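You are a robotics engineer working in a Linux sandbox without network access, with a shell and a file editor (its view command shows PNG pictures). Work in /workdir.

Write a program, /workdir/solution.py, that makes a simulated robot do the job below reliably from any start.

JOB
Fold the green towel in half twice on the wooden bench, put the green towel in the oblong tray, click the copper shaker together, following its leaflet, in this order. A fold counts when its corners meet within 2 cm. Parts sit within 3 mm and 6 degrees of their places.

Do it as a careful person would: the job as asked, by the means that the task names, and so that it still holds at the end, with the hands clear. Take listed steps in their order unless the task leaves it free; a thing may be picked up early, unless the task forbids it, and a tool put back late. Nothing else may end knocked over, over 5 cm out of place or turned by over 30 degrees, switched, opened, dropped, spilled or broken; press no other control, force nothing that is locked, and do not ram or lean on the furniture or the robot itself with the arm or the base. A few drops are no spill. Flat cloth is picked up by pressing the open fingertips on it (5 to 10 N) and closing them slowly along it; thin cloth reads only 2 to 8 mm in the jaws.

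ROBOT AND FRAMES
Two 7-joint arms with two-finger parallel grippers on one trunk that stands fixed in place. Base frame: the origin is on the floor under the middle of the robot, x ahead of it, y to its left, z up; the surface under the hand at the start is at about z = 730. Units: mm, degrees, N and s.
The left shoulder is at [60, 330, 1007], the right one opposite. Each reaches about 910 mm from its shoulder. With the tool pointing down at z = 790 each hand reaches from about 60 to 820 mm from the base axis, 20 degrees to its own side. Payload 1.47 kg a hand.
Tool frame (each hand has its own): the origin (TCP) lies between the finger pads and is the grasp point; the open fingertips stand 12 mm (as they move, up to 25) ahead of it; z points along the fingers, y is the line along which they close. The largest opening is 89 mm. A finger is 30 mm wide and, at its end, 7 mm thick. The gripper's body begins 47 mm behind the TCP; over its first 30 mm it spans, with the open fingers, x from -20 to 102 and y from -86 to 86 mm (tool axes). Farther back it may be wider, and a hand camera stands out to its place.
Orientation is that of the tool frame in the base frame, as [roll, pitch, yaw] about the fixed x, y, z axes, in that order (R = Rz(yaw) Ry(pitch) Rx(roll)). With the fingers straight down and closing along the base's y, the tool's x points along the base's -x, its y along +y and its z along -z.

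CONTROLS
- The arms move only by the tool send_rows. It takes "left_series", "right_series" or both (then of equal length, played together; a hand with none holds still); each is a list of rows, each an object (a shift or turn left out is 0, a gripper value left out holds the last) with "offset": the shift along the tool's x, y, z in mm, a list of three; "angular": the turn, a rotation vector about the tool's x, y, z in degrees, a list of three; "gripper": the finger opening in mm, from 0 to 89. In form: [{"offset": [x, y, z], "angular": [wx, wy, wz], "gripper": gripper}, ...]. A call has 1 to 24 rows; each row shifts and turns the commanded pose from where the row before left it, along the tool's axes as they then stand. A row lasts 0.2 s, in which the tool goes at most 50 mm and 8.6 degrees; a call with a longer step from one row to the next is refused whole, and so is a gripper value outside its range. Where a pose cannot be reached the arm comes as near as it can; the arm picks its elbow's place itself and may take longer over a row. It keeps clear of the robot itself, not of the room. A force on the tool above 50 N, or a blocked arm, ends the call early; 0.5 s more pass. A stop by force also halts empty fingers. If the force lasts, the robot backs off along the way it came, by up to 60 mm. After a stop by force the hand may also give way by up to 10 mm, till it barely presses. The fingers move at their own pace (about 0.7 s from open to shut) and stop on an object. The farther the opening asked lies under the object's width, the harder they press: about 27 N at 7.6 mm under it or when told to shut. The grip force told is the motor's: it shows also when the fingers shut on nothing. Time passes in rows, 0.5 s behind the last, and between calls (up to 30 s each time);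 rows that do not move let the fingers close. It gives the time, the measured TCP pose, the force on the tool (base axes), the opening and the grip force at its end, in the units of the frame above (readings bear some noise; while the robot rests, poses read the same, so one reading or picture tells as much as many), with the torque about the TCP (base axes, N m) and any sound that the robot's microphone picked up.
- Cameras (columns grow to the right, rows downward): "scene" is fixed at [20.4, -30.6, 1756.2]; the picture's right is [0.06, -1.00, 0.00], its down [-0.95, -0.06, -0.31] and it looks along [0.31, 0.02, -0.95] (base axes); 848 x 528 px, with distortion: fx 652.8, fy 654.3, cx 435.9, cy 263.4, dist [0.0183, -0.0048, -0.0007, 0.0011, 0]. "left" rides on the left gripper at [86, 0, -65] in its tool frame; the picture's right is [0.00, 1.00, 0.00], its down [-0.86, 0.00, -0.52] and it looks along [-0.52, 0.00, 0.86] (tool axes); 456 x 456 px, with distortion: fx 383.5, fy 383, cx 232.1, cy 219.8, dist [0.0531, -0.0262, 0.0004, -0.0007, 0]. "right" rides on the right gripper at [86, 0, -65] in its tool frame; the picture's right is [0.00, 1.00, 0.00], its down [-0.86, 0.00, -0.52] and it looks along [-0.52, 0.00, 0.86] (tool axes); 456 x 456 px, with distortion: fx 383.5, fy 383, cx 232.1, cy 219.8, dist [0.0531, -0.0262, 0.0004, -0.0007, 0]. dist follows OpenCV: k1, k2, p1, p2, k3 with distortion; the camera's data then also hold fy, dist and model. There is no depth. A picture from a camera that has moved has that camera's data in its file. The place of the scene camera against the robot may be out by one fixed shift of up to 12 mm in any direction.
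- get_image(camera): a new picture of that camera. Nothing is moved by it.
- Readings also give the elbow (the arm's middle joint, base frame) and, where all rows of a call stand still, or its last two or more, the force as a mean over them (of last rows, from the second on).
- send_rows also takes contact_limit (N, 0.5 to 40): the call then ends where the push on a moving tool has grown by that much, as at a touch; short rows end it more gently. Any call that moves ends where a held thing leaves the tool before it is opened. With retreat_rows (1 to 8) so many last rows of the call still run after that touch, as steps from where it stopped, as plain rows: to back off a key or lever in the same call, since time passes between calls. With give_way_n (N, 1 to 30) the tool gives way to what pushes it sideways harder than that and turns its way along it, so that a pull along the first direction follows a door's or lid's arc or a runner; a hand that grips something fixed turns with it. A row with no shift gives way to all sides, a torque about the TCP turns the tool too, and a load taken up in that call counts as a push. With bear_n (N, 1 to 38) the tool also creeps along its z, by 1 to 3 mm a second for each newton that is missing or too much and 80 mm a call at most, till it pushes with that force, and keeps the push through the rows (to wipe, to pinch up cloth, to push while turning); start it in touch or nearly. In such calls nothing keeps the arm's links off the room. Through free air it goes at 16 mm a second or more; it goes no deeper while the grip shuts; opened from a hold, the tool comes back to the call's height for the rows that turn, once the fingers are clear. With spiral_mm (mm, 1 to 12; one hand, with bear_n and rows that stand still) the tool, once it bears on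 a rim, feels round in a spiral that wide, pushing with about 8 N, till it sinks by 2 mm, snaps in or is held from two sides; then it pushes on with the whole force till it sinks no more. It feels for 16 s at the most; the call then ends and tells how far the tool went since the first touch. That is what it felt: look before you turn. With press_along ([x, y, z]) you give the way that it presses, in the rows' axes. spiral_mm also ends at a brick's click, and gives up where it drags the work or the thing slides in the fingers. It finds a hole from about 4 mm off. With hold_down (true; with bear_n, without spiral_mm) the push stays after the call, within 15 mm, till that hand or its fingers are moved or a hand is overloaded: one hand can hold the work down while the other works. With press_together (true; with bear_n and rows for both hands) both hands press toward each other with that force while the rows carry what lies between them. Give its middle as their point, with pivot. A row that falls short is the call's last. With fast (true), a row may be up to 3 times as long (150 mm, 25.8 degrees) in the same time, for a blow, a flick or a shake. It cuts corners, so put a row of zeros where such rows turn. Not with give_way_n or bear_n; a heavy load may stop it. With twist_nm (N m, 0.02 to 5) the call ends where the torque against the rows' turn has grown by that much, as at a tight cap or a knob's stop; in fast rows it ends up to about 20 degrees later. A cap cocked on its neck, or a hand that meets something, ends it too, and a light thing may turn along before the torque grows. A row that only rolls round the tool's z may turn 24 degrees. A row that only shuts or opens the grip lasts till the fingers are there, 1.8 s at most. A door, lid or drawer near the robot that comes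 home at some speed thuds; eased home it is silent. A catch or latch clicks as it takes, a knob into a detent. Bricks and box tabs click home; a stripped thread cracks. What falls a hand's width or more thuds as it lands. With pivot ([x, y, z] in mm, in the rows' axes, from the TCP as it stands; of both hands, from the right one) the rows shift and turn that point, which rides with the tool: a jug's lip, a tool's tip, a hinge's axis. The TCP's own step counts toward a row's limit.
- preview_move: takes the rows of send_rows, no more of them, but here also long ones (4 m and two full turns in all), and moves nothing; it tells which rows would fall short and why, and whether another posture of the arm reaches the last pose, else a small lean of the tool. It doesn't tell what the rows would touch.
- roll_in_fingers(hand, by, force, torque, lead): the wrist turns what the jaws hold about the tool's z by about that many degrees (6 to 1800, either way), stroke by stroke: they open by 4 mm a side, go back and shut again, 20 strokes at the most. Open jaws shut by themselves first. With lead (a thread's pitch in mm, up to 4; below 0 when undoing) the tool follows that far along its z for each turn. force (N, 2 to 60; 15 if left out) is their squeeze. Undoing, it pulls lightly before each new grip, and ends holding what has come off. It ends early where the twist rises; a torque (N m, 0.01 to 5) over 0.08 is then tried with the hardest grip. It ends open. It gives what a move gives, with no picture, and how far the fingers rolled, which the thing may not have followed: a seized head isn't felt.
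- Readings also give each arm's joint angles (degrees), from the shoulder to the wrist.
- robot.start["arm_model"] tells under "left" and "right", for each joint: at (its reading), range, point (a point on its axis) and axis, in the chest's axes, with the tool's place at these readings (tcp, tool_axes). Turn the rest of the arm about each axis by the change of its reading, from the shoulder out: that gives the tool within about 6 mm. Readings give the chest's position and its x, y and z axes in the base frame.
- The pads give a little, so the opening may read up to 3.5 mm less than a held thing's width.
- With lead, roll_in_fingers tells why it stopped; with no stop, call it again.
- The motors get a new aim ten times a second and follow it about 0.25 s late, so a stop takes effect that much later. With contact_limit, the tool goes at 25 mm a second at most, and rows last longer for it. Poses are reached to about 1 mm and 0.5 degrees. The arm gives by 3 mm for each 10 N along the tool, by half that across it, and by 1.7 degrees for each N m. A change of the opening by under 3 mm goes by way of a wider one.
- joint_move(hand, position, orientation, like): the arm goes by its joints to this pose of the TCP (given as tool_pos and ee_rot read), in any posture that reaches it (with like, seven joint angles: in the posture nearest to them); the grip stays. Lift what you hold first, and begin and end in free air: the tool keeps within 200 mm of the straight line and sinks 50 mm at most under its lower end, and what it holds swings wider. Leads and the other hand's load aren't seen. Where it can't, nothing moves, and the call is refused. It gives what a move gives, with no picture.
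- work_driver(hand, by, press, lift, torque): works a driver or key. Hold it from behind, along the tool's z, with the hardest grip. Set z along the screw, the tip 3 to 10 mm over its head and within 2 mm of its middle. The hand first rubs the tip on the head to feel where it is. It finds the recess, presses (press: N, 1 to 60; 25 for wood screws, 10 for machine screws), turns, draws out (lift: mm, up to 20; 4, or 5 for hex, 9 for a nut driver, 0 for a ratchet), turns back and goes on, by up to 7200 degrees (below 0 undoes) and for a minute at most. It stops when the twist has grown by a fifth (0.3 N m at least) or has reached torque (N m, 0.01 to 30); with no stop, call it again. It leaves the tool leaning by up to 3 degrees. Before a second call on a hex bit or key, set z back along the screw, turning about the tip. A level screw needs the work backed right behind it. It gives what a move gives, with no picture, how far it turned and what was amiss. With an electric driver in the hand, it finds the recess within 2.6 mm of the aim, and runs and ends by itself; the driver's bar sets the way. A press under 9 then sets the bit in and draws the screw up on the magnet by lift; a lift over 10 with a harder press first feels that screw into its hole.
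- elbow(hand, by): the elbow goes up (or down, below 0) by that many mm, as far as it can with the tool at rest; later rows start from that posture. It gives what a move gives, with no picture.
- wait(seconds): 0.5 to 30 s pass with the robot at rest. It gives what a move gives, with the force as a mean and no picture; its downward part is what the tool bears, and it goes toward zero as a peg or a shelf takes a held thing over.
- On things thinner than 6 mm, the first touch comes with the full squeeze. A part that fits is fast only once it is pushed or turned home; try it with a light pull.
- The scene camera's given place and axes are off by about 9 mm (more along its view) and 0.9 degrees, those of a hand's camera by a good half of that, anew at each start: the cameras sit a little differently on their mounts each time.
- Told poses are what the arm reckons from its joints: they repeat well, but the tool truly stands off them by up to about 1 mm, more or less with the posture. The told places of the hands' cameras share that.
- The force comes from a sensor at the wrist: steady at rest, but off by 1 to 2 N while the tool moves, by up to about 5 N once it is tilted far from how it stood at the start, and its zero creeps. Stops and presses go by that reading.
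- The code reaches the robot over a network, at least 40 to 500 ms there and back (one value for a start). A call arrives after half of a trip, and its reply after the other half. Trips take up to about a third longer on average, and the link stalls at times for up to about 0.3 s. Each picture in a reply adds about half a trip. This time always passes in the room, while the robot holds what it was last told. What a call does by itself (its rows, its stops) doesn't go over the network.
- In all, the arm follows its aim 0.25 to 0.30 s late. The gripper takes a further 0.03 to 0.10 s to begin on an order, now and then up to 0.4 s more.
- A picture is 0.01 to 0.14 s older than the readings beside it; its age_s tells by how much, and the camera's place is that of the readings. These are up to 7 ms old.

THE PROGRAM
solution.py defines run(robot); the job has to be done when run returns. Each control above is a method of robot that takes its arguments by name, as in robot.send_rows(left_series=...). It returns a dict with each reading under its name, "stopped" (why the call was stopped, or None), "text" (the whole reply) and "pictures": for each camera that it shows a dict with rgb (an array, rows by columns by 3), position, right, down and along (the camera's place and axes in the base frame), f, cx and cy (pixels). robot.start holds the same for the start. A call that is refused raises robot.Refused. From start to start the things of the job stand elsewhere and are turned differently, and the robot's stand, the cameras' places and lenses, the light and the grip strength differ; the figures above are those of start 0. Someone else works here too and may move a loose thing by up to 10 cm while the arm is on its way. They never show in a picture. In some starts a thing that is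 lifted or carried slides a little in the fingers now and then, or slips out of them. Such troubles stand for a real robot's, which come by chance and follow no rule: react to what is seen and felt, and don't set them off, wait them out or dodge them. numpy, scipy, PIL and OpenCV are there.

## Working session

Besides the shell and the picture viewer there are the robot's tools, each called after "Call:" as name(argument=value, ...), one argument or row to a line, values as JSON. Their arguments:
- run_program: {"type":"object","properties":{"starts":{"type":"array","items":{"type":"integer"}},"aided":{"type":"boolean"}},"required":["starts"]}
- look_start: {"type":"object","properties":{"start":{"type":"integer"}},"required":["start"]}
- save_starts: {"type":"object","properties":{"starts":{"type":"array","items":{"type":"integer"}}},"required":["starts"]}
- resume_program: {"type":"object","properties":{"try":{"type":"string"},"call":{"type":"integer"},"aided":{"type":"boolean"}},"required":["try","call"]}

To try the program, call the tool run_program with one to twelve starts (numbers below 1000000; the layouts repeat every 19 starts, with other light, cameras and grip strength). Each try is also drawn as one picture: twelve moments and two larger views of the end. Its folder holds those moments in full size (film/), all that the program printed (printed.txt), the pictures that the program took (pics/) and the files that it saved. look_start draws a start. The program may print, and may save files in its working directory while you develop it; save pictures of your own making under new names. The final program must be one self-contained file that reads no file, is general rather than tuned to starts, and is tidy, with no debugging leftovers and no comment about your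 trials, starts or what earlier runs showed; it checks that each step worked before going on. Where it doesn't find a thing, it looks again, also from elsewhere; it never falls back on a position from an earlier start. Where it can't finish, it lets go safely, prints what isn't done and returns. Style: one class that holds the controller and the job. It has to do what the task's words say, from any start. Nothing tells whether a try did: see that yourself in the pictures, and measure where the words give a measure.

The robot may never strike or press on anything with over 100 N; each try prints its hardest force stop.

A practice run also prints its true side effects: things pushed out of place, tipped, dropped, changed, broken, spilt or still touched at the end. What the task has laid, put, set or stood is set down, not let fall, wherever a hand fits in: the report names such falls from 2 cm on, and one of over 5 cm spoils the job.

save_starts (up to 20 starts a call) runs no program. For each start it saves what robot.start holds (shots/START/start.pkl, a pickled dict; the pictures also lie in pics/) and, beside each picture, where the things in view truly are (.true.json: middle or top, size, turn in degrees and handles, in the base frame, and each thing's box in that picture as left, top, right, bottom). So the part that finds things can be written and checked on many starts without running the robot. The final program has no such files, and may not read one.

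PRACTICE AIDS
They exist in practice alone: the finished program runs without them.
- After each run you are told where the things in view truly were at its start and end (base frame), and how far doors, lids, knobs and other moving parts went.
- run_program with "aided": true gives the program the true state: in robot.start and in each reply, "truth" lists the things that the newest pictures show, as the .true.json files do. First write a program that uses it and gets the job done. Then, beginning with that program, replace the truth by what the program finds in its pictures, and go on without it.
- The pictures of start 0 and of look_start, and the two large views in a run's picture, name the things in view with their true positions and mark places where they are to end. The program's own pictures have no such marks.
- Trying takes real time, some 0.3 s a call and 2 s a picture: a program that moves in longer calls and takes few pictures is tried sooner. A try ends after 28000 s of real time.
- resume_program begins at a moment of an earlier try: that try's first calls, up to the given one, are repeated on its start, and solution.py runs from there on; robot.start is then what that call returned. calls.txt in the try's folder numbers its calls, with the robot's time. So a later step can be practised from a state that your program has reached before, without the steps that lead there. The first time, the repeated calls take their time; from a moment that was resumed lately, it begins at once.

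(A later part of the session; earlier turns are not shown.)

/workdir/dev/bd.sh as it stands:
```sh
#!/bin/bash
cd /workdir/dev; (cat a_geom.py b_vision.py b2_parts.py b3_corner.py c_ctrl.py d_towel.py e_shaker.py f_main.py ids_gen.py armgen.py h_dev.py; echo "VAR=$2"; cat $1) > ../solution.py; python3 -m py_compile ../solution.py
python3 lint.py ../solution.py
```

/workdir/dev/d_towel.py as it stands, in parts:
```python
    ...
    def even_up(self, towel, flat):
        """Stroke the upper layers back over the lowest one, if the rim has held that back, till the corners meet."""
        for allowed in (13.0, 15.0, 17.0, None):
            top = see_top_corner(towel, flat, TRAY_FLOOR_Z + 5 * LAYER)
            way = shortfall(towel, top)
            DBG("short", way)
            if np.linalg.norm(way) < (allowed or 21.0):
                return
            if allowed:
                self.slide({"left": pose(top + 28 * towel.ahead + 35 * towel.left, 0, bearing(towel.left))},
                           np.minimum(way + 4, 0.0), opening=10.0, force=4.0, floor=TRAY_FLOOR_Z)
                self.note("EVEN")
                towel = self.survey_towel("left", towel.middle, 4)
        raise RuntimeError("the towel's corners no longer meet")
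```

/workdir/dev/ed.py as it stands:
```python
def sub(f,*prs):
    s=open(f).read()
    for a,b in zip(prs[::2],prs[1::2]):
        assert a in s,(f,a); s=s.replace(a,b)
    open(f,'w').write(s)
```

```bash
cd /workdir/dev; cat b2_parts.py c_ctrl.py f_main.py g_run.py m1.py
```

```text
# ---------------------------------------------------------------- seeing the shaker's parts

def ramp(value, low, high):
    return np.clip((value - low) / (high - low), 0.0, 1.0).astype(np.float32)


def colour_maps(view):
    """How much each pixel looks like each material, judged against the wood in the same picture."""
    red, yellow, light = chroma(view.rgb, 0.8)
    wood = (red > 0.03) & (red < 0.35) & (yellow > 0.18) & (yellow < 0.55) & (light > 3.9)
    if wood.mean() < 0.01:
        wood[:] = True
    red, yellow, light = (channel - np.median(channel[wood]) for channel in (red, yellow, light))
    grey = ramp(red + yellow, -0.13, -0.28) * ramp(red, -0.38, -0.3)
    return {"copper": ramp(red, 0.08, 0.25),
            "black": ramp(light, -0.55, -0.85) * ramp(red, 0.2, 0.05) * ramp(red, -0.55, -0.4),
            "dyed": ramp(red, -0.3, -0.38),
            "pale": grey * ramp(light, -0.95, -0.7)}


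def silhouette(view, rings, places, count=32):
    """Points on the outline of a thing at each of `places`, and the ways out from it, on the bench's plane.

    Each ring is level and has a radius, a height and perhaps an x and y shift from the thing's place.
    """
    normals = circle(count)
    radius, height, shifts = rings[:, 0], rings[:, 1], rings[:, 2:] if rings.shape[1] > 2 else 0.0
    zoom = (view.position[2] - BENCH_Z) / (view.position[2] - BENCH_Z - height)
    centres = view.position[:2] + (places[:, None] + shifts - view.position[:2]) * zoom[:, None]
    outermost = np.argmax(centres @ normals.T + (radius * zoom)[:, None], axis=1)
    rim = np.take_along_axis(centres, outermost[..., None], 1) + (radius * zoom)[outermost][..., None] * normals
    return rim, normals


def likeness(view, colour, rings, places):
    """For each place, how well the outline of these rings parts the given colour from others, from 0 to 1."""
    rim, normals = silhouette(view, rings, places)
    inner, close, outer = (sample(view, at_height(rim + way * normals, BENCH_Z), colour) for way in (-3.5, -1.0, 2.5))
    core = sample(view, at_height((rim + rim.mean(1, keepdims=True)) / 2, BENCH_Z), colour)
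    return np.maximum(np.maximum(inner, close) - outer, 0).mean(1) * (0.8 + 0.2 * core.mean(1))


def fit_lip(view, part, place, foot):
    """`place` moved so that the part's lip falls on its edge in the picture, and the share of it that does."""
    image = cv2.GaussianBlur(view.rgb.astype(np.float32) @ np.float32(part.mix), (0, 0), 0.7)
    rings, ways = np.add(part.lip, (0, foot)), np.arange(-4.0, 4.1, 0.25)
    for _ in range(3):
        rim, normals = silhouette(view, rings, place[None], 72)
        moved = silhouette(view, rings, place + np.eye(2), 72)[0]
        slopes = np.column_stack([*((moved - rim) * normals).sum(-1), np.ones(72)])
        profiles = sample(view, at_height(rim[0][:, None] + ways[:, None] * normals[:, None], BENCH_Z), image)
        rises = np.maximum(np.gradient(profiles, axis=1), 1e-3)
        weights = (rises / rises.max(1, keepdims=True)) ** 6
        edges = weights @ ways / weights.sum(1)
        trust = ramp(rises.max(1), 0.0, np.median(rises.max(1)) / 2)
        fit = least_squares(lambda x: trust * (slopes @ x - edges), np.zeros(3), loss="cauchy", f_scale=0.4)
        place = place + fit.x[:2]
    return place, np.mean(trust * (np.abs(slopes @ fit.x - edges) < 0.8))


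def outline_rings(part, stacked):
    """The rings of the part on the bench, or of all that has its colour once it tops the shaker."""
    if not stacked:
        return np.array(part.rings, float)
    below = PARTS[:PARTS.index(part) + 1]
    return np.concatenate([np.add(other.rings, (0, other.seat)) for other in below if other.colour == part.colour])


def see_parts(views, parts, top, around, span, least):
    """The places of those `parts` that stand upright within `span` of `around`; `top` tops the shaker."""
    colours = [colour_maps(view) for view in views]
    grid = plan_grid(np.asarray(around) - span, (2 * span, 2 * span), BENCH_Z, min(3.0, span / 12))
    found = {}
    for part in parts:
        rings = outline_rings(part, part == top)
        middles = grid + [0.0, 0.0, rings[-len(part.rings):, 1].mean()]
        likely = sum(sample(view, middles, cv2.blur(colour[part.colour], (61, 61)))
                     for view, colour in zip(views, colours)) > 0.05
        for place in found.values():
            likely &= np.linalg.norm(grid[..., :2] - place, axis=2) > 25 + part.rings[0][0]
        places = grid[likely][:30000, :2]
        if len(places):
            scores = [likeness(view, colour[part.colour], rings, places) for view, colour in zip(views, colours)]
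            scores = np.sort(scores, axis=0)[-2:].mean(0)
            DBG(part.name, places[np.argmax(scores)], scores.max())
            if scores.max() > least:
                found[part.name] = places[np.argmax(scores)]
    return found


def fallen_rings(part, tilt, toward):
    """The part as rings of no radius when its top is tipped by `tilt` toward a bearing; the last is its waist."""
    waist = min(part.hold + 4, part.rings[-1][1] / 2)
    points = [at_height(radius * circle(18), height - waist) for radius, height in part.rings] + [np.zeros((1, 3))]
    x, y, z = Rotation.from_euler("yz", [tilt, toward], degrees=True).apply(np.concatenate(points)).T
    return np.column_stack([0 * z, z - z.min(), x, y])


def waist_grasp(part, tilt, place, heading, pitch):
    """The pose, pitched toward its heading, whose fingertips hold the tipped part by its waist, clear of the bench."""
    lowest = 8 * direction(pitch)[0] + 15 * abs(direction(pitch)[1]) + 2
    p = pose(place, BENCH_Z + max(fallen_rings(part, tilt, 0.0)[-1, 1], lowest), heading, lean(heading, pitch))
    p[:3] -= axes(p)[:, 2] * (tips(part.size) - 8)
    return p


def see_lie(views, part, around, span):
    """How the part most likely lies within `span` of `around`: (likeness, tilt, bearing of its top, x, y)."""
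    colours = [colour_maps(view)[part.colour] for view in views]

    def best(places, tilts, bearings):
        choices = []
        for tilt in tilts:
            for toward in bearings if tilt % 180 else [0.0]:
                scores = [likeness(view, colour, fallen_rings(part, tilt, toward), places)
                          for view, colour in zip(views, colours)]
                scores = np.average(np.sort(scores, axis=0), axis=0, weights=[1, 3, 3])
                choices.append((scores.max(), tilt, toward, *places[np.argmax(scores)]))
        DBG("lie", part.name, *[f"{t}:{max(c[0] for c in choices if c[1] == t):.2f}" for t in tilts])
        return max(choices)

    grid = plan_grid(np.asarray(around) - span, (2 * span, 2 * span), BENCH_Z + part.rings[-1][1] / 3, 3.0)
    filled = cv2.blur(sum(sample(view, grid, colour) for view, colour in zip(views, colours)), (7, 7)) > 1.4
    DBG("filled", filled.sum())
    if not filled.any():
        return 0.0, 0, 0.0, *around
    _, tilt, toward, *place = best(grid[filled][:30000, :2], (0,) + part.rests, np.arange(0.0, 360.0, 15.0))
    places = plan_grid(np.subtract(place, 4), (9, 9), 0.0)[..., :2].reshape(-1, 2)
    return best(places, [tilt], toward + np.arange(-12.0, 13.0, 3.0))


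def is_marked(view, part, place):
    """Whether the part's upper face, seen from overhead, has narrow dark marks: holes, or the gap inside a rim."""
    grid = plan_grid(place - 40.0, (80, 80), BENCH_Z + part.rings[-1][1], 0.5)
    light = chroma(sample(view, grid))[2]
    face = np.linalg.norm(grid[..., :2] - place, axis=2) < 15.0
    dark = cv2.morphologyEx(light, cv2.MORPH_BLACKHAT, disc(6))[face]
    DBG("marks", part.name, np.percentile(dark, [80, 90, 95]))
    return bool(np.percentile(dark, 90) > 0.15)


def see_leaflet(view, around):
    """Points of the bench that the leaflet stands on or hides, beyond `around`."""
    grid = plan_grid(np.asarray(around) - [0.0, 350.0], (400, 700), BENCH_Z, 2.0)
    colours = colour_maps(view)
    paper = (sample(view, grid, colours["pale"] - cv2.dilate(colours["dyed"], disc(5))) > 0.3).astype(np.uint8)
    outlines = cv2.findContours(cv2.morphologyEx(paper, cv2.MORPH_OPEN, disc(1)), cv2.RETR_EXTERNAL,
                                cv2.CHAIN_APPROX_NONE)[0]
    sheets = [line[:, 0] for line in outlines if cv2.contourArea(line) > 1500]
    return np.concatenate([np.zeros((0, 2))] + [grid[line[:, 1], line[:, 0], :2] for line in sheets])


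def see_tray(view, around):
    """The tray's middle and axes, found by its dark rim, or None; `left` runs across it."""
    origin, scale, half = np.asarray(around) - 400.0, 2.0, 88
    colours = colour_maps(view)
    dark = sample(view, plan_grid(origin, (800, 800), TRAY_RIM_Z, scale), colours["black"] - 0.5)
    best = (0.0, 0.0, (0, 0))
    for turn in np.arange(-90.0, 90.0, 1.5):
        beyond = off_tray(SimpleNamespace(middle=np.zeros(2), ahead=direction(turn)),
                          plan_grid((-half * scale,) * 2, (2 * half * scale,) * 2, 0.0, scale)[..., :2])
        template = np.float32(-beyond * np.exp(-(beyond / 3.5) ** 2))
        _, score, _, place = cv2.minMaxLoc(cv2.matchTemplate(dark, template / template.clip(0).sum(), cv2.TM_CCORR))
        best = max(best, (score, turn, place))
    score, turn, place = best
    DBG("tray", score)
    if score < 0.4:
        return None
    return SimpleNamespace(middle=origin + np.add(place, half) * scale, ahead=direction(turn), left=direction(turn + 90))


def off_tray(tray, points):
    """How far these points lie outside the tray's rim; below 0 inside it."""
    offsets = (points - tray.middle) @ np.column_stack([tray.ahead, across(tray.ahead)])
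    over = np.abs(offsets) - TRAY_SIZE / 2 + TRAY_CORNER
    return np.linalg.norm(over.clip(0), axis=-1) + over.max(-1).clip(None, 0) - TRAY_CORNER


def see_bench_edge(towel):
    """The x at which the bench ends between the towel and the robot."""
    near = towel.outline[:, 0].min() - 5
    strip = sample(towel.view, plan_grid((near - 120, towel.middle[1] - 120), (120, 240), BENCH_Z))
    profile = np.log(np.median(strip, axis=0)[::-1] + 6.0)
    return near + 5 - np.argmax(np.append(np.abs(profile - profile[0]).max(1) > 0.25, True))

class Job:
    """The controller of both arms and the steps of the job."""

    def __init__(self, robot):
        self.robot = robot
        self.state = robot.start
        self.arm_model = robot.start["arm_model"]
        self.chest = np.array(robot.start["chest position"], float)
        self.shoulder = {hand: self.chest[:2] + self.arm_model[hand]["point"][0][:2] for hand in HANDS}
        self.mount = {camera: np.zeros(6) for camera in ("scene",) + HANDS}
        self.tray = None
        self.places = {}
        self.leaflet = np.zeros((0, 2))
        self.snaps = 0
        self.left_to_do = ["folding the towel twice", "putting it in the tray", "clicking the shaker together"]

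    # ------------------------------------------------------------ controller

    def call(self, control, **arguments):
        reply = getattr(self.robot, control)(**arguments)
        if "left_tool_pos" in reply:
            self.state = reply
        self.snaps += any(line.startswith("heard") and "snap" in line for line in reply["text"].splitlines())
        return reply

    def picture(self, camera):
        return self.call("get_image", camera=camera)["pictures"][camera]

    def look(self, camera):
        return make_view(self.picture(camera), self.mount[camera])

    def width(self, hand):
        return self.state[hand + "_grip_width"]

    def azimuth(self, hand, xy):
        return bearing(np.asarray(xy[:2]) - self.shoulder[hand])

    def unwound(self, hand, p):
        """The pose with its heading counted so that turning to it never crosses the wrist's end stop."""
        out = self.azimuth(hand, p)
        return pose(p, p[2], out + wrap(p[3] - out), p[4:])

    def where(self, hand):
        turn = Rotation.from_euler("xyz", self.state[hand + "_ee_rot"], degrees=True)
        tilt = Rotation.align_vectors([turn.as_matrix()[:, 2]], [[0.0, 0.0, -1.0]])[0]
        place = self.state[hand + "_tool_pos"]
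        heading = bearing((tilt.inv() * turn).as_matrix()[:, 0])
        return self.unwound(hand, pose(place, place[2], heading, tilt.as_rotvec(degrees=True)))

    def move(self, paths, step=45.0, turn=7.0, **options):
        """Take each hand through its list of (pose, opening), in step; False if that was cut short."""
        at = {hand: self.where(hand) for hand in paths}
        rows = {hand: [] for hand in paths}
        for points in zip(*paths.values()):
            goal = {hand: self.unwound(hand, p) for hand, (p, _) in zip(paths, points)}
            ways = [goal[hand] - at[hand] for hand in paths]
            count = 1 + int(max(max(np.linalg.norm(way[:3]) / step, np.linalg.norm(way[3:]) / turn) for way in ways))
            for hand, (_, opening) in zip(paths, points):
                stations = np.linspace(at[hand], goal[hand], count + 1)
                for a, b in zip(stations, stations[1:]):
                    row = {"offset": (axes(a).T @ (b - a)[:3]).tolist(),
                           "angular": Rotation.from_matrix(axes(a).T @ axes(b)).as_rotvec(degrees=True).tolist()}
                    if opening is not None:
                        row["gripper"] = float(opening)
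                    rows[hand].append(row)
            at = goal
        for first in range(0, max(map(len, rows.values())), 24):
            series = {hand + "_series": rows[hand][first:first + 24] for hand in rows}
            reply = self.call("send_rows", **series, **options)
            if reply["stopped"] or "out of reach" in reply["text"]:
                return False
        return True

    def posture(self, hand, p):
        """Joint angles that reach the pose with the elbow up, and by how much they miss it."""
        model = self.arm_model[hand]
        p = self.unwound(hand, p)
        out, wanted, sign = self.azimuth(hand, p), axes(p), np.sign(model["axis"][0][2])

        def miss(angles):
            tcp, frame = np.array(model["tcp"], float), np.array(model["tool_axes"], float).T
            for k in reversed(range(7)):
                turn = Rotation.from_rotvec(unit(model["axis"][k]) * (angles[k] - model["at"][k]), degrees=True)
                tcp, frame = model["point"][k] + turn.apply(tcp - model["point"][k]), turn.as_matrix() @ frame
            return np.r_[self.chest + tcp - p[:3], 200 * (frame - wanted).ravel(), 0.05 * angles[2]]

        low, high = np.array(model["range"]).T
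        guess = np.clip([sign * out, 0.0, 0.0, 100.0, 0.0, 70.0, -sign * (p[3] - out)], low + 1, high - 1)
        fit = least_squares(miss, guess, bounds=(low, high), max_nfev=30)
        return fit.x, float(np.linalg.norm(fit.fun[:-1]))

    def swing(self, hand, *choices):
        """Go through free air to the first of these poses that the arm can take; False if there is none."""
        for p in choices:
            angles, miss = self.posture(hand, p)
            if miss > 5.0:
                continue
            try:
                reply = self.call("joint_move", hand=hand, position=p[:3].tolist(), like=angles.tolist(),
                                  orientation=Rotation.from_matrix(axes(p)).as_euler("xyz", degrees=True).tolist())
            except self.robot.Refused:
                if self.move({hand: [(p, None)]}):
                    return True
            else:
                if not reply["stopped"]:
                    return True
        return False

    def rise(self, hands, height=220.0):
        """Lift these hands straight up to that height above the bench."""
        for _ in range(2):
            low = {hand: self.where(hand) for hand in hands if self.where(hand)[2] < BENCH_Z + height - 8}
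            if low:
                self.move({hand: [(pose(p, BENCH_Z + height, p[3], p[4:]), None)] for hand, p in low.items()})

    def grip(self, hands, opening):
        if any(abs(self.width(hand) - opening) > 3 for hand in hands):
            self.move({hand: [(self.where(hand), opening)] * 3 for hand in hands})

    def park(self, hand):
        self.rise([hand])
        place = pose(self.shoulder[hand] + [240.0, SIDE[hand] * 140.0], BENCH_Z + 320, 0.0)
        if np.abs(self.where(hand) - place).max() > 10:
            self.swing(hand, place)

    def view_from_above(self, hand, target, height, heading=0.0, slant=3.0):
        """Aim the hand camera at `target`, from another side if the arm cannot do it from this one."""
        self.rise([hand])
        self.grip([hand], OPEN)
        out = self.azimuth(hand, target)
        self.swing(hand, view_pose(target, height, heading, slant),
                   *(view_pose(target, height, out, other) for other in (0.0, 15.0, -15.0, -30.0)))
        return self.picture(hand)


    # ------------------------------------------------------------ the job

    def do(self):
        self.rise(HANDS, 330)
        self.park("right")
        self.park("left")
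        middle = self.find_towel()
        self.calibrate("left", middle)
        self.find_tray(middle + [0.0, 330.0])
        self.park("left")
        self.calibrate("right", middle)
        beside = middle - [0.0, 345.0]
        self.find_parts(PARTS[0], beside)
        towel = self.survey_towel("right", middle, 1)
        bench_edge = see_bench_edge(towel)
        flat = self.free_towel(self.draw_near(towel, bench_edge))
        towel = self.second_fold(self.make_room(self.first_fold(flat), bench_edge))
        self.left_to_do.pop(0)
        self.even_up(self.lay_in_tray(towel), flat)
        self.left_to_do.pop(0)
        if self.V.get("shaker", 1): self.build_shaker(beside, middle)
        self.left_to_do.pop(0)

    def stand_clear(self):
        """Let go of whatever is held, close above where it rests, and take both hands away."""
        for hand in HANDS:
            if self.state[hand + "_grasp_force"] > 2:
                here = self.where(hand)
                self.move({hand: [(pose(here, BENCH_Z + 8 + tips(self.width(hand)), here[3]), None)]},
                          step=5, contact_limit=4.0)
                self.grip([hand], min(self.width(hand) + 18, OPEN))
        for hand in HANDS:
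            self.park(hand)


def run(robot):
    job = Job(robot)
    try:
        job.do()
    except (RuntimeError, robot.Refused) as trouble:
        print(f"Stopped, as {trouble}. Not done: {', '.join(job.left_to_do)}.")
    job.stand_clear()
def run(robot):
    s=Dev(robot); s.V={**VAR.get('all',{}),**VAR.get(s.k,{})}; print(s.k,s.V)
    try: s.do(); print('ALL OK')
    except (RuntimeError,robot.Refused) as e: print('FAIL',e)
    s.stand_clear()
```

```bash
cd /workdir/dev; cat e_shaker.py; cat h_dev.py; cat ev.py
```

```text
    # ------------------------------------------------------------ finding the shaker's parts

    def find_parts(self, top, around):
        """Look for the shaker, built up to `top`, and the parts to come; gives the next one's tilt and bearing."""
        wanted = PARTS[PARTS.index(top):]
        self.places, best, lie = {}, 0.5, (0, 0.0)
        for shift in ((0, 0), (0, 250), (0, -250), (-100, 100)):
            spot = np.asarray(around) + shift
            out = self.azimuth("right", spot)
            views = [make_view(self.view_from_above("right", spot, height, out + turn, slant), self.mount["right"])
                     for height, turn, slant in ((400, -110, 27.0), (480, 0, 0.0), (400, 110, 27.0))]
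            if not len(self.leaflet):
                self.leaflet = see_leaflet(views[1], spot)
            self.places = {**see_parts(views, wanted[:1] + wanted[2:], top, spot, 330, 0.5), **self.places}
            for part in wanted[1:2]:
                score, tilt, toward, *place = see_lie(views, part, spot, 330)
                if score > best:
                    best, lie, self.places[part.name] = score, (tilt, toward), np.array(place)
                self.pt(f"found {best:.2f} {lie} {len(self.places)}", part)
            if top.name in self.places and (best > 0.72 or top == PARTS[-1]):
                break
        return lie

    def overhead(self, part, stacked, heading):
        """The pose that has the right hand's camera straight above the part."""
        p = pose((0, 0), 0, heading, lean(heading, 14.0))
        camera = at_height(self.places[part.name], BENCH_Z + max(outline_rings(part, stacked)[-1, 1] + 190, 255))
        p[:3] = camera - axes(p) @ CAMERA_PLACE
        return p

    def sight(self, part, stacked, heading):
        """Take the part's exact place from overhead; gives that view, or None if the part is no longer there."""
        self.rise(["right"], CLEAR)
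        self.swing("right", self.overhead(part, stacked, heading))
        view = self.look("right")
        found = see_parts([view], [part], part if stacked else None, self.places[part.name], 15, 0.6)
        place, share = fit_lip(view, part, (found or self.places)[part.name], part.seat * stacked)
        if share < (0.45 if found else 0.6):
            self.pt(f"unseen share {share:.2f}", part)
            return None
        self.places[part.name] = place
        self.pt(f"sight share {share:.2f}", part)
        return view

    def is_between_fingers(self, part):
        return bool(see_parts([self.look("right")], [part], None, self.where("right")[:2], 6, 0.35))

    def is_over_shaker(self):
        """Whether the boot's black wall shows where it must if the shaker stands under the right hand."""
        view, here = self.look("right"), self.where("right")
        wall = here[:2] + PARTS[0].size / 2 * direction(here[3] + np.arange(-60, 61, 10)).T
        return sample(view, at_height(wall, BENCH_Z + 12)[None], colour_maps(view)["black"]).mean() > 0.45

    def obstacles(self, top, held=None):
        """Points on the leaflet, on the shaker as built up to `top`, and on the loose parts but the held one."""
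        points = [at_height(self.leaflet[::4] + [0.35 * up, 0.0], BENCH_Z + up) for up in range(0, 241, 40)]
        for part in PARTS:
            if part.name in self.places and part != held:
                height = outline_rings(part, part == top)[-1, 1]
                points += [at_height(self.places[part.name] + part.size / 2 * circle(16), BENCH_Z + up)
                           for up in np.linspace(0, height, 5)]
        return np.concatenate(points)

    # ------------------------------------------------------------ handling the shaker's parts

    def holds(self, part, slack=5.0):
        return abs(self.width("right") - part.size) < slack and self.state["right_grasp_force"] > 5

    def settle(self, p):
        """Bring the right hand to the pose, and once or twice more if it stops beside it."""
        for _ in range(3):
            if not self.move({"right": [(p, None)]}, step=20):
                return False
            if distance(self.where("right"), p) < 0.6:
                break
        return True

    def lower(self, p, step=2.0, force=4.0):
        """Take the right hand gently toward the pose; True if it meets something on the way."""
        before = self.state["right_force"][2]
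        free = self.move({"right": [(p, None)]}, step=step, contact_limit=force)
        return not free or self.state["right_force"][2] - before > 2.5

    def pick(self, part, grasp, upright):
        """Come down to the pose and grip the part; False if it is not in the hand then."""
        self.move({"right": [(pose(grasp, BENCH_Z + CLEAR, grasp[3], grasp[4:]), part.size + 18)]})
        if self.lower(shifted(grasp, z=15), 20) or self.lower(grasp, 5) or not self.settle(grasp):
            return False
        if upright and not self.is_between_fingers(part):
            return False
        self.move({"right": [(self.where("right"), part.size + gap) for gap in (4, -20, -20)]})
        self.pt(f"gripped w{self.width('right')}", part)
        return self.holds(part, 5.0 if upright else 13.0)

    def let_go(self, part):
        """Open the right hand a little wider than the part and take it straight up."""
        self.grip(["right"], part.size + 18)
        self.rise(["right"], CLEAR)

    def choose_grasp(self, part, top, failed):
        """The upright grasp with most room at the part and at the shaker, and that room."""
        here, there, points = self.places[part.name], self.places[top.name], self.obstacles(top, part)
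        out, z = self.azimuth("right", (here + there) / 2), BENCH_Z + part.hold + tips(part.size)

        def merit(heading):
            gaps = (room(pose(here, z, heading), part.size + 18, points),
                    room(pose(there, z + part.seat, heading), part.size + 18, self.obstacles(top, top)))
            wrist = min(distance(place - 100 * direction(heading), self.shoulder["right"]) for place in (here, there))
            tried = sum(abs(wrap(heading - other, 180)) < 30 for other in failed)
            return 4 * min(*gaps, 8) + 2 * min(*gaps, 30) + min(wrist, 220) / 2 - 20 * tried - abs(heading - out) / 15

        for heading in sorted(out + np.arange(-140, 141, 10), key=merit, reverse=True) + [out]:
            if all(self.posture("right", self.overhead(thing, thing == top, heading))[1] < 2 for thing in (part, top)):
                break
        return pose(here, z, heading), room(pose(here, z, heading), part.size + 18, points)

    def stand_aside(self, part, top, tilt, toward, clearing):
        """Set a fallen or hemmed-in part down in the clear, turned as far toward upright as the hand can.

        The hand takes it with the camera dipped and sets it down with the camera raised, pointing across
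        the arm, which keeps the wrist off the bench. Gives the bearing of its top, should it still lie.
        """
        here, points = self.places[part.name], self.obstacles(top, part)
        out, opening = self.azimuth("right", here), part.size + 18
        headings = toward + np.array([0, -20, 20, 180, 160, 200]) if tilt % 180 else out + np.arange(-150, 151, 15)
        wanted = max((tilt - rest for rest in (0,) + part.rests if 0 < tilt - rest <= 100), default=min(tilt, 100))
        plans = []
        for heading in headings:
            askew = abs(wrap(heading - toward)) if tilt % 180 else 0.0
            for dip in (0, 14, 21, 28):
                turn = wanted if askew < 90 and dip + RAISE >= wanted else 0
                grasp = waist_grasp(part, tilt, here, heading, -dip)
                gap = room(grasp, opening, points)
                cost = dip / 4 + abs(wrap(askew, 180)) / 2 + abs(wrap(heading - out)) / 30
                if abs(wrap(heading - out)) < 165:
                    plans.append((5 * min(gap, 5) + min(gap, 20) + turn / 3 - cost, grasp, dip, turn, askew > 90))
        plans.sort(key=lambda plan: -plan[0])
        _, grasp, dip, turn, backward = next((p for p in plans if self.posture("right", p[1])[1] < 2), plans[0])
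        rests = [waist_grasp(part, tilt - turn, spot, self.azimuth("right", spot) - 85, turn - dip)
                 for spot in clearing + [(x, y) for y in (-100, -50, 0, 50) for x in (-40, 20)]]
        rest = max(rests, key=lambda p: min(room(p, opening, points), 40)
                   - abs(distance(p, self.shoulder["right"]) - 530) / 5)
        DBG("aside", tilt, toward, grasp[3], dip, turn, room(grasp, opening, points), rest[:3])

        self.rise(["right"])
        self.swing("right", pose(grasp, BENCH_Z + 220, grasp[3], grasp[4:]))
        level = grasp[2] + max(outline_rings(top, True)[-1, 1] + 15, 55)
        way = [shifted(grasp, z=8), pose(grasp, level, grasp[3]), pose(rest, level, rest[3]), shifted(rest, z=40)]
        if self.pick(part, grasp, False):
            self.move({"right": [(p, None) for p in way]}, step=20)
            self.pt("turned", part)
            if self.holds(part, 13.0):
                self.lower(shifted(self.where("right"), z=rest[2] - 15 - self.where("right")[2]), 3.0, 3.0)
                self.pt(f"set {self.where('right')[2] - rest[2]:.1f}", part)
        self.let_go(part)
        self.pt("left", part)
        return rest[3] + 180 * backward

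    def insert(self, part, top, grasp):
        """Carry the held part over the shaker and lower it into its seat; False if it has not gone in."""
        rim = pose(self.places[top.name] + self.bias(part), grasp[2] + outline_rings(top, True)[-1, 1], grasp[3])
        lifted, high = shifted(grasp, z=55), max(rim[2] + 16, grasp[2] + 55)
        beside = shifted(lifted, unit((rim - grasp)[:2]) * max(distance(grasp, rim) - 90, 0))
        if min(room(p, part.size, self.obstacles(top, part)) for p in np.linspace(lifted, beside, 8)) < 15:
            beside = lifted
        way = [shifted(grasp, z=8), lifted, beside, pose(beside, high, rim[3]), pose(rim, high, rim[3])]
        way = self.drop(part, way)
        if not (self.move({"right": [(p, None) for p in way]}, step=20) and self.holds(part)):
            return False
        if high > rim[2] + 20 and self.lower(shifted(rim, z=16), 10):
            return False
        if not (self.settle(shifted(rim, z=12)) and self.is_over_shaker()):
            return False
        snaps = self.snaps
        if not (self.lower(shifted(rim, z=-20)) and self.holds(part)):
            return False
        self.pt(f"touch {self.where('right')[2] - rim[2]:.1f}", part, top)
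        seated = max(self.where("right")[2], rim[2]) - 4.5
        if self.where("right")[2] > seated and self.snaps == snaps:
            self.move({"right": [(self.where("right"), None)] * 6}, bear_n=9, spiral_mm=4)
            self.pt(f"spiral {self.where('right')[2] - rim[2]:.1f}", part, top)
        return self.snaps > snaps or self.where("right")[2] <= seated and self.holds(part)

    def put_back(self, part, grasp):
        """Set the part down where it came from, if the hand still holds it, and take the hand away."""
        here = self.where("right")
        if self.holds(part, 13.0) and here[2] > grasp[2] + 2:
            self.move({"right": [(pose(p, max(here[2] + 25, grasp[2] + 60), here[3]), None) for p in (here, grasp)]},
                      step=20)
            if self.holds(part, 13.0) and not self.lower(shifted(grasp, z=20), 10):
                self.lower(shifted(grasp, z=-4))
        self.let_go(part)

    def press_home(self, part, heading, snaps):
        """Press on the part till it snaps, if it is one that does; True if its top then stands where it should."""
        level = BENCH_Z + outline_rings(part, True)[-1, 1] + tips(10)
        p = pose(self.places[part.name], level, heading)
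        self.grip(["right"], 10)
        self.move({"right": [(pose(p, BENCH_Z + CLEAR, heading), None)]})
        if self.settle(shifted(p, z=16)) and self.is_over_shaker() and self.lower(shifted(p, z=-6)):
            for force in (18, 28, 36) if part.snaps else (6,):
                self.move({"right": [(self.where("right"), None)] * 10}, bear_n=force)
                if self.snaps > snaps:
                    break
        miss = self.where("right")[2] - level
        self.rise(["right"], CLEAR)
        self.pt(f"pressed {miss:.1f} snaps {self.snaps - snaps}", part)
        return abs(miss) < 3 and (self.snaps > snaps or not part.snaps)

    # ------------------------------------------------------------ the shaker's steps

    def bring_part(self, part, top, around, clearing):
        """Get the part into its seat on the shaker that is built up to `top`; gives the hand's heading there."""
        failed, stand, lie, laid = [], None, (0, 0.0), None
        for attempt in range(12):
            stand = self.places.get(top.name, stand)
            if attempt or not {part.name, top.name} <= set(self.places):
                lie = self.find_parts(top, around)
            if failed and not lie[0] and distance(self.places.get(part.name, stand), stand) < 6:
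                # It has slipped from the fingers and is not on the bench: it may have fallen into its seat.
                self.places[part.name] = self.places.get(top.name, stand)
                if self.sight(part, True, failed[-1]):
                    return failed[-1]
                del self.places[part.name]
            if not {part.name, top.name} <= set(self.places):
                raise RuntimeError(f"the {top.name} and the {part.name} are not both seen")
            grasp, gap = self.choose_grasp(part, top, failed)
            DBG("grasp", part.name, grasp[3], gap)
            if not lie[0] and gap > 2:
                view = self.sight(top, True, grasp[3]) and self.sight(part, False, grasp[3])
                if view and part.marked not in (None, is_marked(view, part, self.places[part.name])):
                    lie = (180, 0.0)
                else:
                    grasp[:2] = self.places[part.name]
                    if view and self.pick(part, grasp, True) and self.insert(part, top, grasp):
                        self.places[part.name] = self.where("right")[:2]
                        self.let_go(part)
                        return grasp[3]
                    self.put_back(part, grasp)
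                    failed.append(grasp[3])
                    continue
            if part.marked is not None and laid is not None:
                # Its outline is the same from both ends: the top is the one toward which it was laid.
                lie = (lie[0], laid + wrap(lie[1] - laid, 180))
            laid = self.stand_aside(part, top, *lie, clearing)
        raise RuntimeError(f"the {part.name} does not go into its place")

    def build_shaker(self, around, clearing):
        self.park("left")
        self.places = {}
        for top, part in zip(PARTS, PARTS[1:]):
            snaps = self.snaps
            heading = self.bring_part(part, top, around, clearing)
            self.places.pop(top.name, None)
            for attempt in range(3):
                if attempt and not self.sight(part, True, heading):
                    self.find_parts(part, around)
                if top == PARTS[0] or part.name in self.places and self.press_home(part, heading, snaps):
                    break
            else:
                raise RuntimeError(f"the {part.name} does not sit home")

import time, pickle
class Dev(Job):
    npic=0; ncall=0; t0=time.time()
    def __init__(s,robot):
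        s.k=start_id(robot)
        if 'arm_model' not in robot.start: robot.start['arm_model']=ARM
        super().__init__(robot); s.truth={}; s.learn(robot.start)
    def learn(s,reply):
        for t in reply.get('truth') or []: s.truth[t['name']]=t
    def tagof(s):
        import sys
        f=sys._getframe(2); n=[]
        while f and len(n)<2:
            if f.f_code.co_name not in('call','move','swing','picture','look','<listcomp>','<dictcomp>'): n.append(f.f_code.co_name)
            f=f.f_back
        return '<'.join(n)
    def call(s,control,**a):
        tag=s.tagof()
        try: reply=super().call(control,**a)
        except s.robot.Refused as e:
            print('REFUSED',tag,control,str(e)[:300]); raise
        s.learn(reply); s.ncall+=1
        if control=='get_image':
            cam=a['camera']; p=dict(reply['pictures'][cam]); s.npic+=1
            name=f'p{s.npic:03d}_{cam}'
            cv2.imwrite(name+'.png',p.pop('rgb')[...,::-1])
            pickle.dump(dict(cam=p,state={k:v for k,v in s.state.items() if k not in('pictures','truth','arm_model')},truth=dict(s.truth),tag=tag,mount=s.mount[cam]),open(name+'.pkl','wb'))
            print(f'#{s.ncall} PIC',name,tag)
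        elif control!='preview_move':
            hs=[h for h in HANDS if h+'_series' in a or a.get('hand')==h]
            L=reply; I=lambda v:[int(round(x)) for x in v]
            print(f"#{s.ncall} [{tag}] {'' if control=='send_rows' else control}{'B' if 'bear_n' in a else ''} t={L['time_s']}",' | '.join(f"{h[0]} {np.round(s.where(h)[:3],1).tolist()} {I(s.where(h)[3:])} F{L[h+'_force']} w{L[h+'_grip_width']} g{L[h+'_grasp_force']} J{I(L[h+'_joint angles'])} M{L[h+'_moment']}" for h in hs))
            ex=[l for l in L['text'].split('\n') if not l.startswith(("left_","right_","chest","time_s","left joints","right joints"))]
            if ex: print('    !!',' / '.join(ex)[:500])
        return reply
    def corners(s):
        return np.array(s.truth['green towel']['own_corners'],float) if 'green towel' in s.truth else np.zeros((4,3))
    def note(s,tag):
        if 'green towel' not in s.truth: return 0
        if not any(t['name']=='green towel' for t in s.state.get('truth') or []): tag+='(stale)'
        t=s.truth['green towel']; C=s.corners(); d=max(np.linalg.norm(a-b) for a in C for b in C); e=max(distance(a,b) for a in C for b in C)
        I=lambda v:[int(round(x)) for x in v]
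        print('  towel',tag,'NL',I(C[1]),'FL-NL',I(C[0]-C[1]),'NR-NL',I(C[2]-C[1]),'FR-NR',I(C[3]-C[2]),'top',int(t.get('top_z',0)),'open',t['lies_open'],'span',round(d),round(e))
        return d
    def pt(s,tag,*ps):
        o=[]
        for p in ps:
            t=s.truth.get(NAMES[p.name])
            if t: o.append(f"{p.name} {[int(x) for x in t['centre'][:2]+t['foot_top_z']]} t{t['tilt']}"+(f" err{(s.places[p.name]-t['centre'][:2]).round(1).tolist()}" if tag[:2] in('si','su') else ''))
        print('  parts',tag,' | '.join(o))
    V={}; dropped=()
    def bring_part(s,part,top,around,clearing):
        n=s.V.get('tip',{}).get(part.name,0)
        if n:
            if not {part.name,top.name}<=set(s.places): s.find_parts(top,around)
            pts=s.obstacles(top,part); here=s.places[part.name]; out=s.azimuth('right',here); spot=clearing+[0,-70]; az=s.azimuth('right',spot)-85
            g=max((waist_grasp(part,0,here,h,-28) for h in out+np.arange(-120,121,15)),key=lambda p:min(room(p,part.size+18,pts),20)-abs(p[3]-out)/30)
            for i in range(n):
                s.rise(['right']); s.swing('right',pose(g,950,g[3],g[4:])); r=waist_grasp(part,(91,180)[i],spot,az,(63,68)[i])
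                if s.pick(part,g,False):
                    s.move({'right':[(p,None) for p in(shifted(g,z=8),pose(g,900,g[3]),pose(r,900,az),shifted(r,z=40))]},step=20); s.lower(shifted(r,z=-15),3,3)
                s.let_go(part); s.pt('INJECT',part); g=waist_grasp(part,91,np.array(s.truth[NAMES[part.name]]['centre'][:2]),az,-21)
            s.places={}
        return super().bring_part(part,top,around,clearing)
    def drop(s,part,way):
        how=s.V.get('drop',{}).get(part.name)
        if how is None or part.name in s.dropped: return way
        s.dropped+=(part.name,); g=way[0]
        if how==0: pts=[(p,None) for p in way[:2]]+[((way[1]*2+way[2])/3,None),(way[2],89),(way[2],89)]
        else:
            a=pose(g,g[2]+110,g[3],lean(g[3],how)); pts=[(g,None),(pose(g,a[2],g[3]),None),(a,None),(a,89),(a,89)]
        s.move({'right':pts},step=20); s.move({'right':[(s.where('right'),part.size-20)]*6}); s.pt('INJECT',part)
        return [s.where('right')]
    def note_tray(s,t):
        if 'tray' in s.truth: print('  tray err',(t.middle-s.truth['tray']['top'][:2]).round(),round(bearing(t.ahead)-wrap(s.truth['tray']['yaw']+90,180)),s.truth['tray']['top'][:2])
    def bias(s,part): return s.V.get('off',0)*direction(s.k*47+PARTS.index(part)*100)
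def DBG(*a): print('   dbg',*[np.round(x,2) if not isinstance(x,str) else x for x in a])
NAMES=dict(boot='shaker boot',tin='shaker tin',strainer='strainer',dome='shaker dome',cap='shaker cap')
FF=0.8; TWIST=0
"""ev.py RUN..: spans at fold 1, fold 2, tray, after each nudge; widths; result"""
import re,sys,glob,numpy as np
for r in sys.argv[1:]:
  for d in sorted(glob.glob(f'/workdir/runs/{r}_*')):
    o=''
    for l in open(d+'/log.txt'):
        if 'dbg short' in l: o+=' v'+str([int(float(x)) for x in re.findall(r'-?[\d.]+',l)]).replace(' ','')
        if l.startswith(('FAIL','ALL OK')): o+=' '+l.strip()
        if not l.startswith('  towel'): continue
        t=l.split()[1]; v=[np.array(eval(x)) for x in re.findall(r'(?:NL|NR) (\[[^\]]*\])',l)]
        if t.startswith('pinched'): o+=' p'+re.search(r'w\[([^\]]*)',l)[1].replace(' ','')
        if t.startswith('freed'): o+=' freed'
        if t.startswith('FOLD1'): o+=f' F1:{max(np.linalg.norm(v[1]),np.linalg.norm(v[3])):.0f}'
        if t[:4] in('TRAY','EVEN') or t.startswith('FOLD2'): o+=f' {t[0]}:{l.split()[-2]}'+str(v[2][:2].tolist()).replace(' ','')
    print(d.split('start')[-1],o)
```

```bash
cd /workdir/dev; cat g13.py; cat ed.py; python3 ev.py 052
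```

```text
def run(robot):
    s=Dev(robot); V=s.V=VAR; s.note('before'); C=s.corners()
    for off,opening,force,shift in V['N']:
        p=pose(s.corners()[2,:2]+off,0,V.get('hd',90))
        s.rise(['left'],140); s.swing('left',pose(p,BENCH_Z+180,p[3])); s.touch({'left':p},opening,force,TRAY_FLOOR_Z+5); s.note('touch')
        for k in(1,2,3):
            s.move({'left':[(pose(p[:2]+np.array(shift)*k/3,s.where('left')[2],p[3]),None)]},step=5,bear_n=force); s.note(f"sl {s.state['left_force']}")
        s.rise(['left']); s.note('up')
    s.survey_towel('left',C[1,:2]+[100,70],4)
def sub(f,*prs):
    s=open(f).read()
    for a,b in zip(prs[::2],prs[1::2]):
        assert a in s,(f,a); s=s.replace(a,b)
    open(f,'w').write(s)
19  p3.2,3.2 F1:9 p8.1 F:10[0,2] p11.6 T:18[-2,17] v[-2,-30] E:11[0,-9] v[-4,-13] ALL OK
20  p3.6,2.9 F1:9 p6.5 F:9[4,-1] p6.5 T:31[2,27] v[-9,-29] E:17[-3,5] v[-8,-9] ALL OK
21  p2.9,2.9 F1:8 p6.0 p3.1 F:18[-4,7] p12.7 T:20[-11,1] v[-8,-3] ALL OK
22  p3.2,4.5 F1:11 p8.3 F:11[4,3] p8.0 T:39[-15,35] v[7,-35] E:29[-10,7] v[-8,-10] ALL OK
23  p2.9,3.5 F1:10 p7.3 F:9[1,2] p7.3 T:10[-3,4] v[-9,-5] ALL OK
24  p2.8,3.6 F1:9 p8.0 p8.0 F:15[-11,-4] p7.6 T:17[-5,-2] v[-16,-1] E:18[-15,0] v[-5,-4] ALL OK
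25  p2.9,2.9 F1:10 p6.5 F:13[-1,3] p13.0 T:26[-8,22] v[-5,-25] E:20[-11,3] v[-3,-20] E:17[-8,-10] v[-6,-6] ALL OK
26  p2.7,2.7 F1:10 p7.1 F:13[-11,-2] p9.5 T:11[0,-3] v[-12,-1] ALL OK
27  p2.8,2.8 F1:15 p6.5 F:12[6,4] p10.5 T:17[-9,11] v[-7,-8] ALL OK
28  p2.9,3.2 F1:28 p4.5 p4.8 F:58[-7,-2] p6.1 T:59[-4,7] v[-5,-15] E:59[-6,-1] v[-5,-11] ALL OK
29  freed p2.9,3.1 F1:25 p6.0 F:27[-24,-11] p8.4 T:19[0,-16] v[-11,-5] ALL OK
30  p3.3,3.0 F1:14 p8.9 F:12[9,5] p9.2 T:33[-10,29] p6.7 T:49[-7,48] v[11,-24] E:39[-8,31] v[8,-46] E:31[-4,-7] v[-10,-20] E:29[-9,-6] v[-8,-10] ALL OK
```

```bash
cd /workdir/dev; python3 - <<'E'
from ed import sub
sub('d_towel.py','top + 28 * towel.ahead + 35 * towel.left','top + 52 * towel.ahead + 28 * towel.left','np.minimum(way + 4, 0.0), opening','0.9 * (way + 4), opening')
E
./bd.sh m1.py "{'all':dict(shaker=0)}"; python3 mock.py 13 035 | tail -3; tail -3 /tmp/mock/log.txt | cut -c1-200
```

```text
mock calls 145
FAIL the towel's corners no longer meet
#145 [park<stand_clear] joint_move t=0.0 l [300.0, 469.8, 1050.0] [0, 0, 0] F[0.0, 0.0, 0.0] w89.0 g0 J[40, -10, -1, 110, 0, 80, -140] M[0.0, 0.0, 0.0]
    !! 
```

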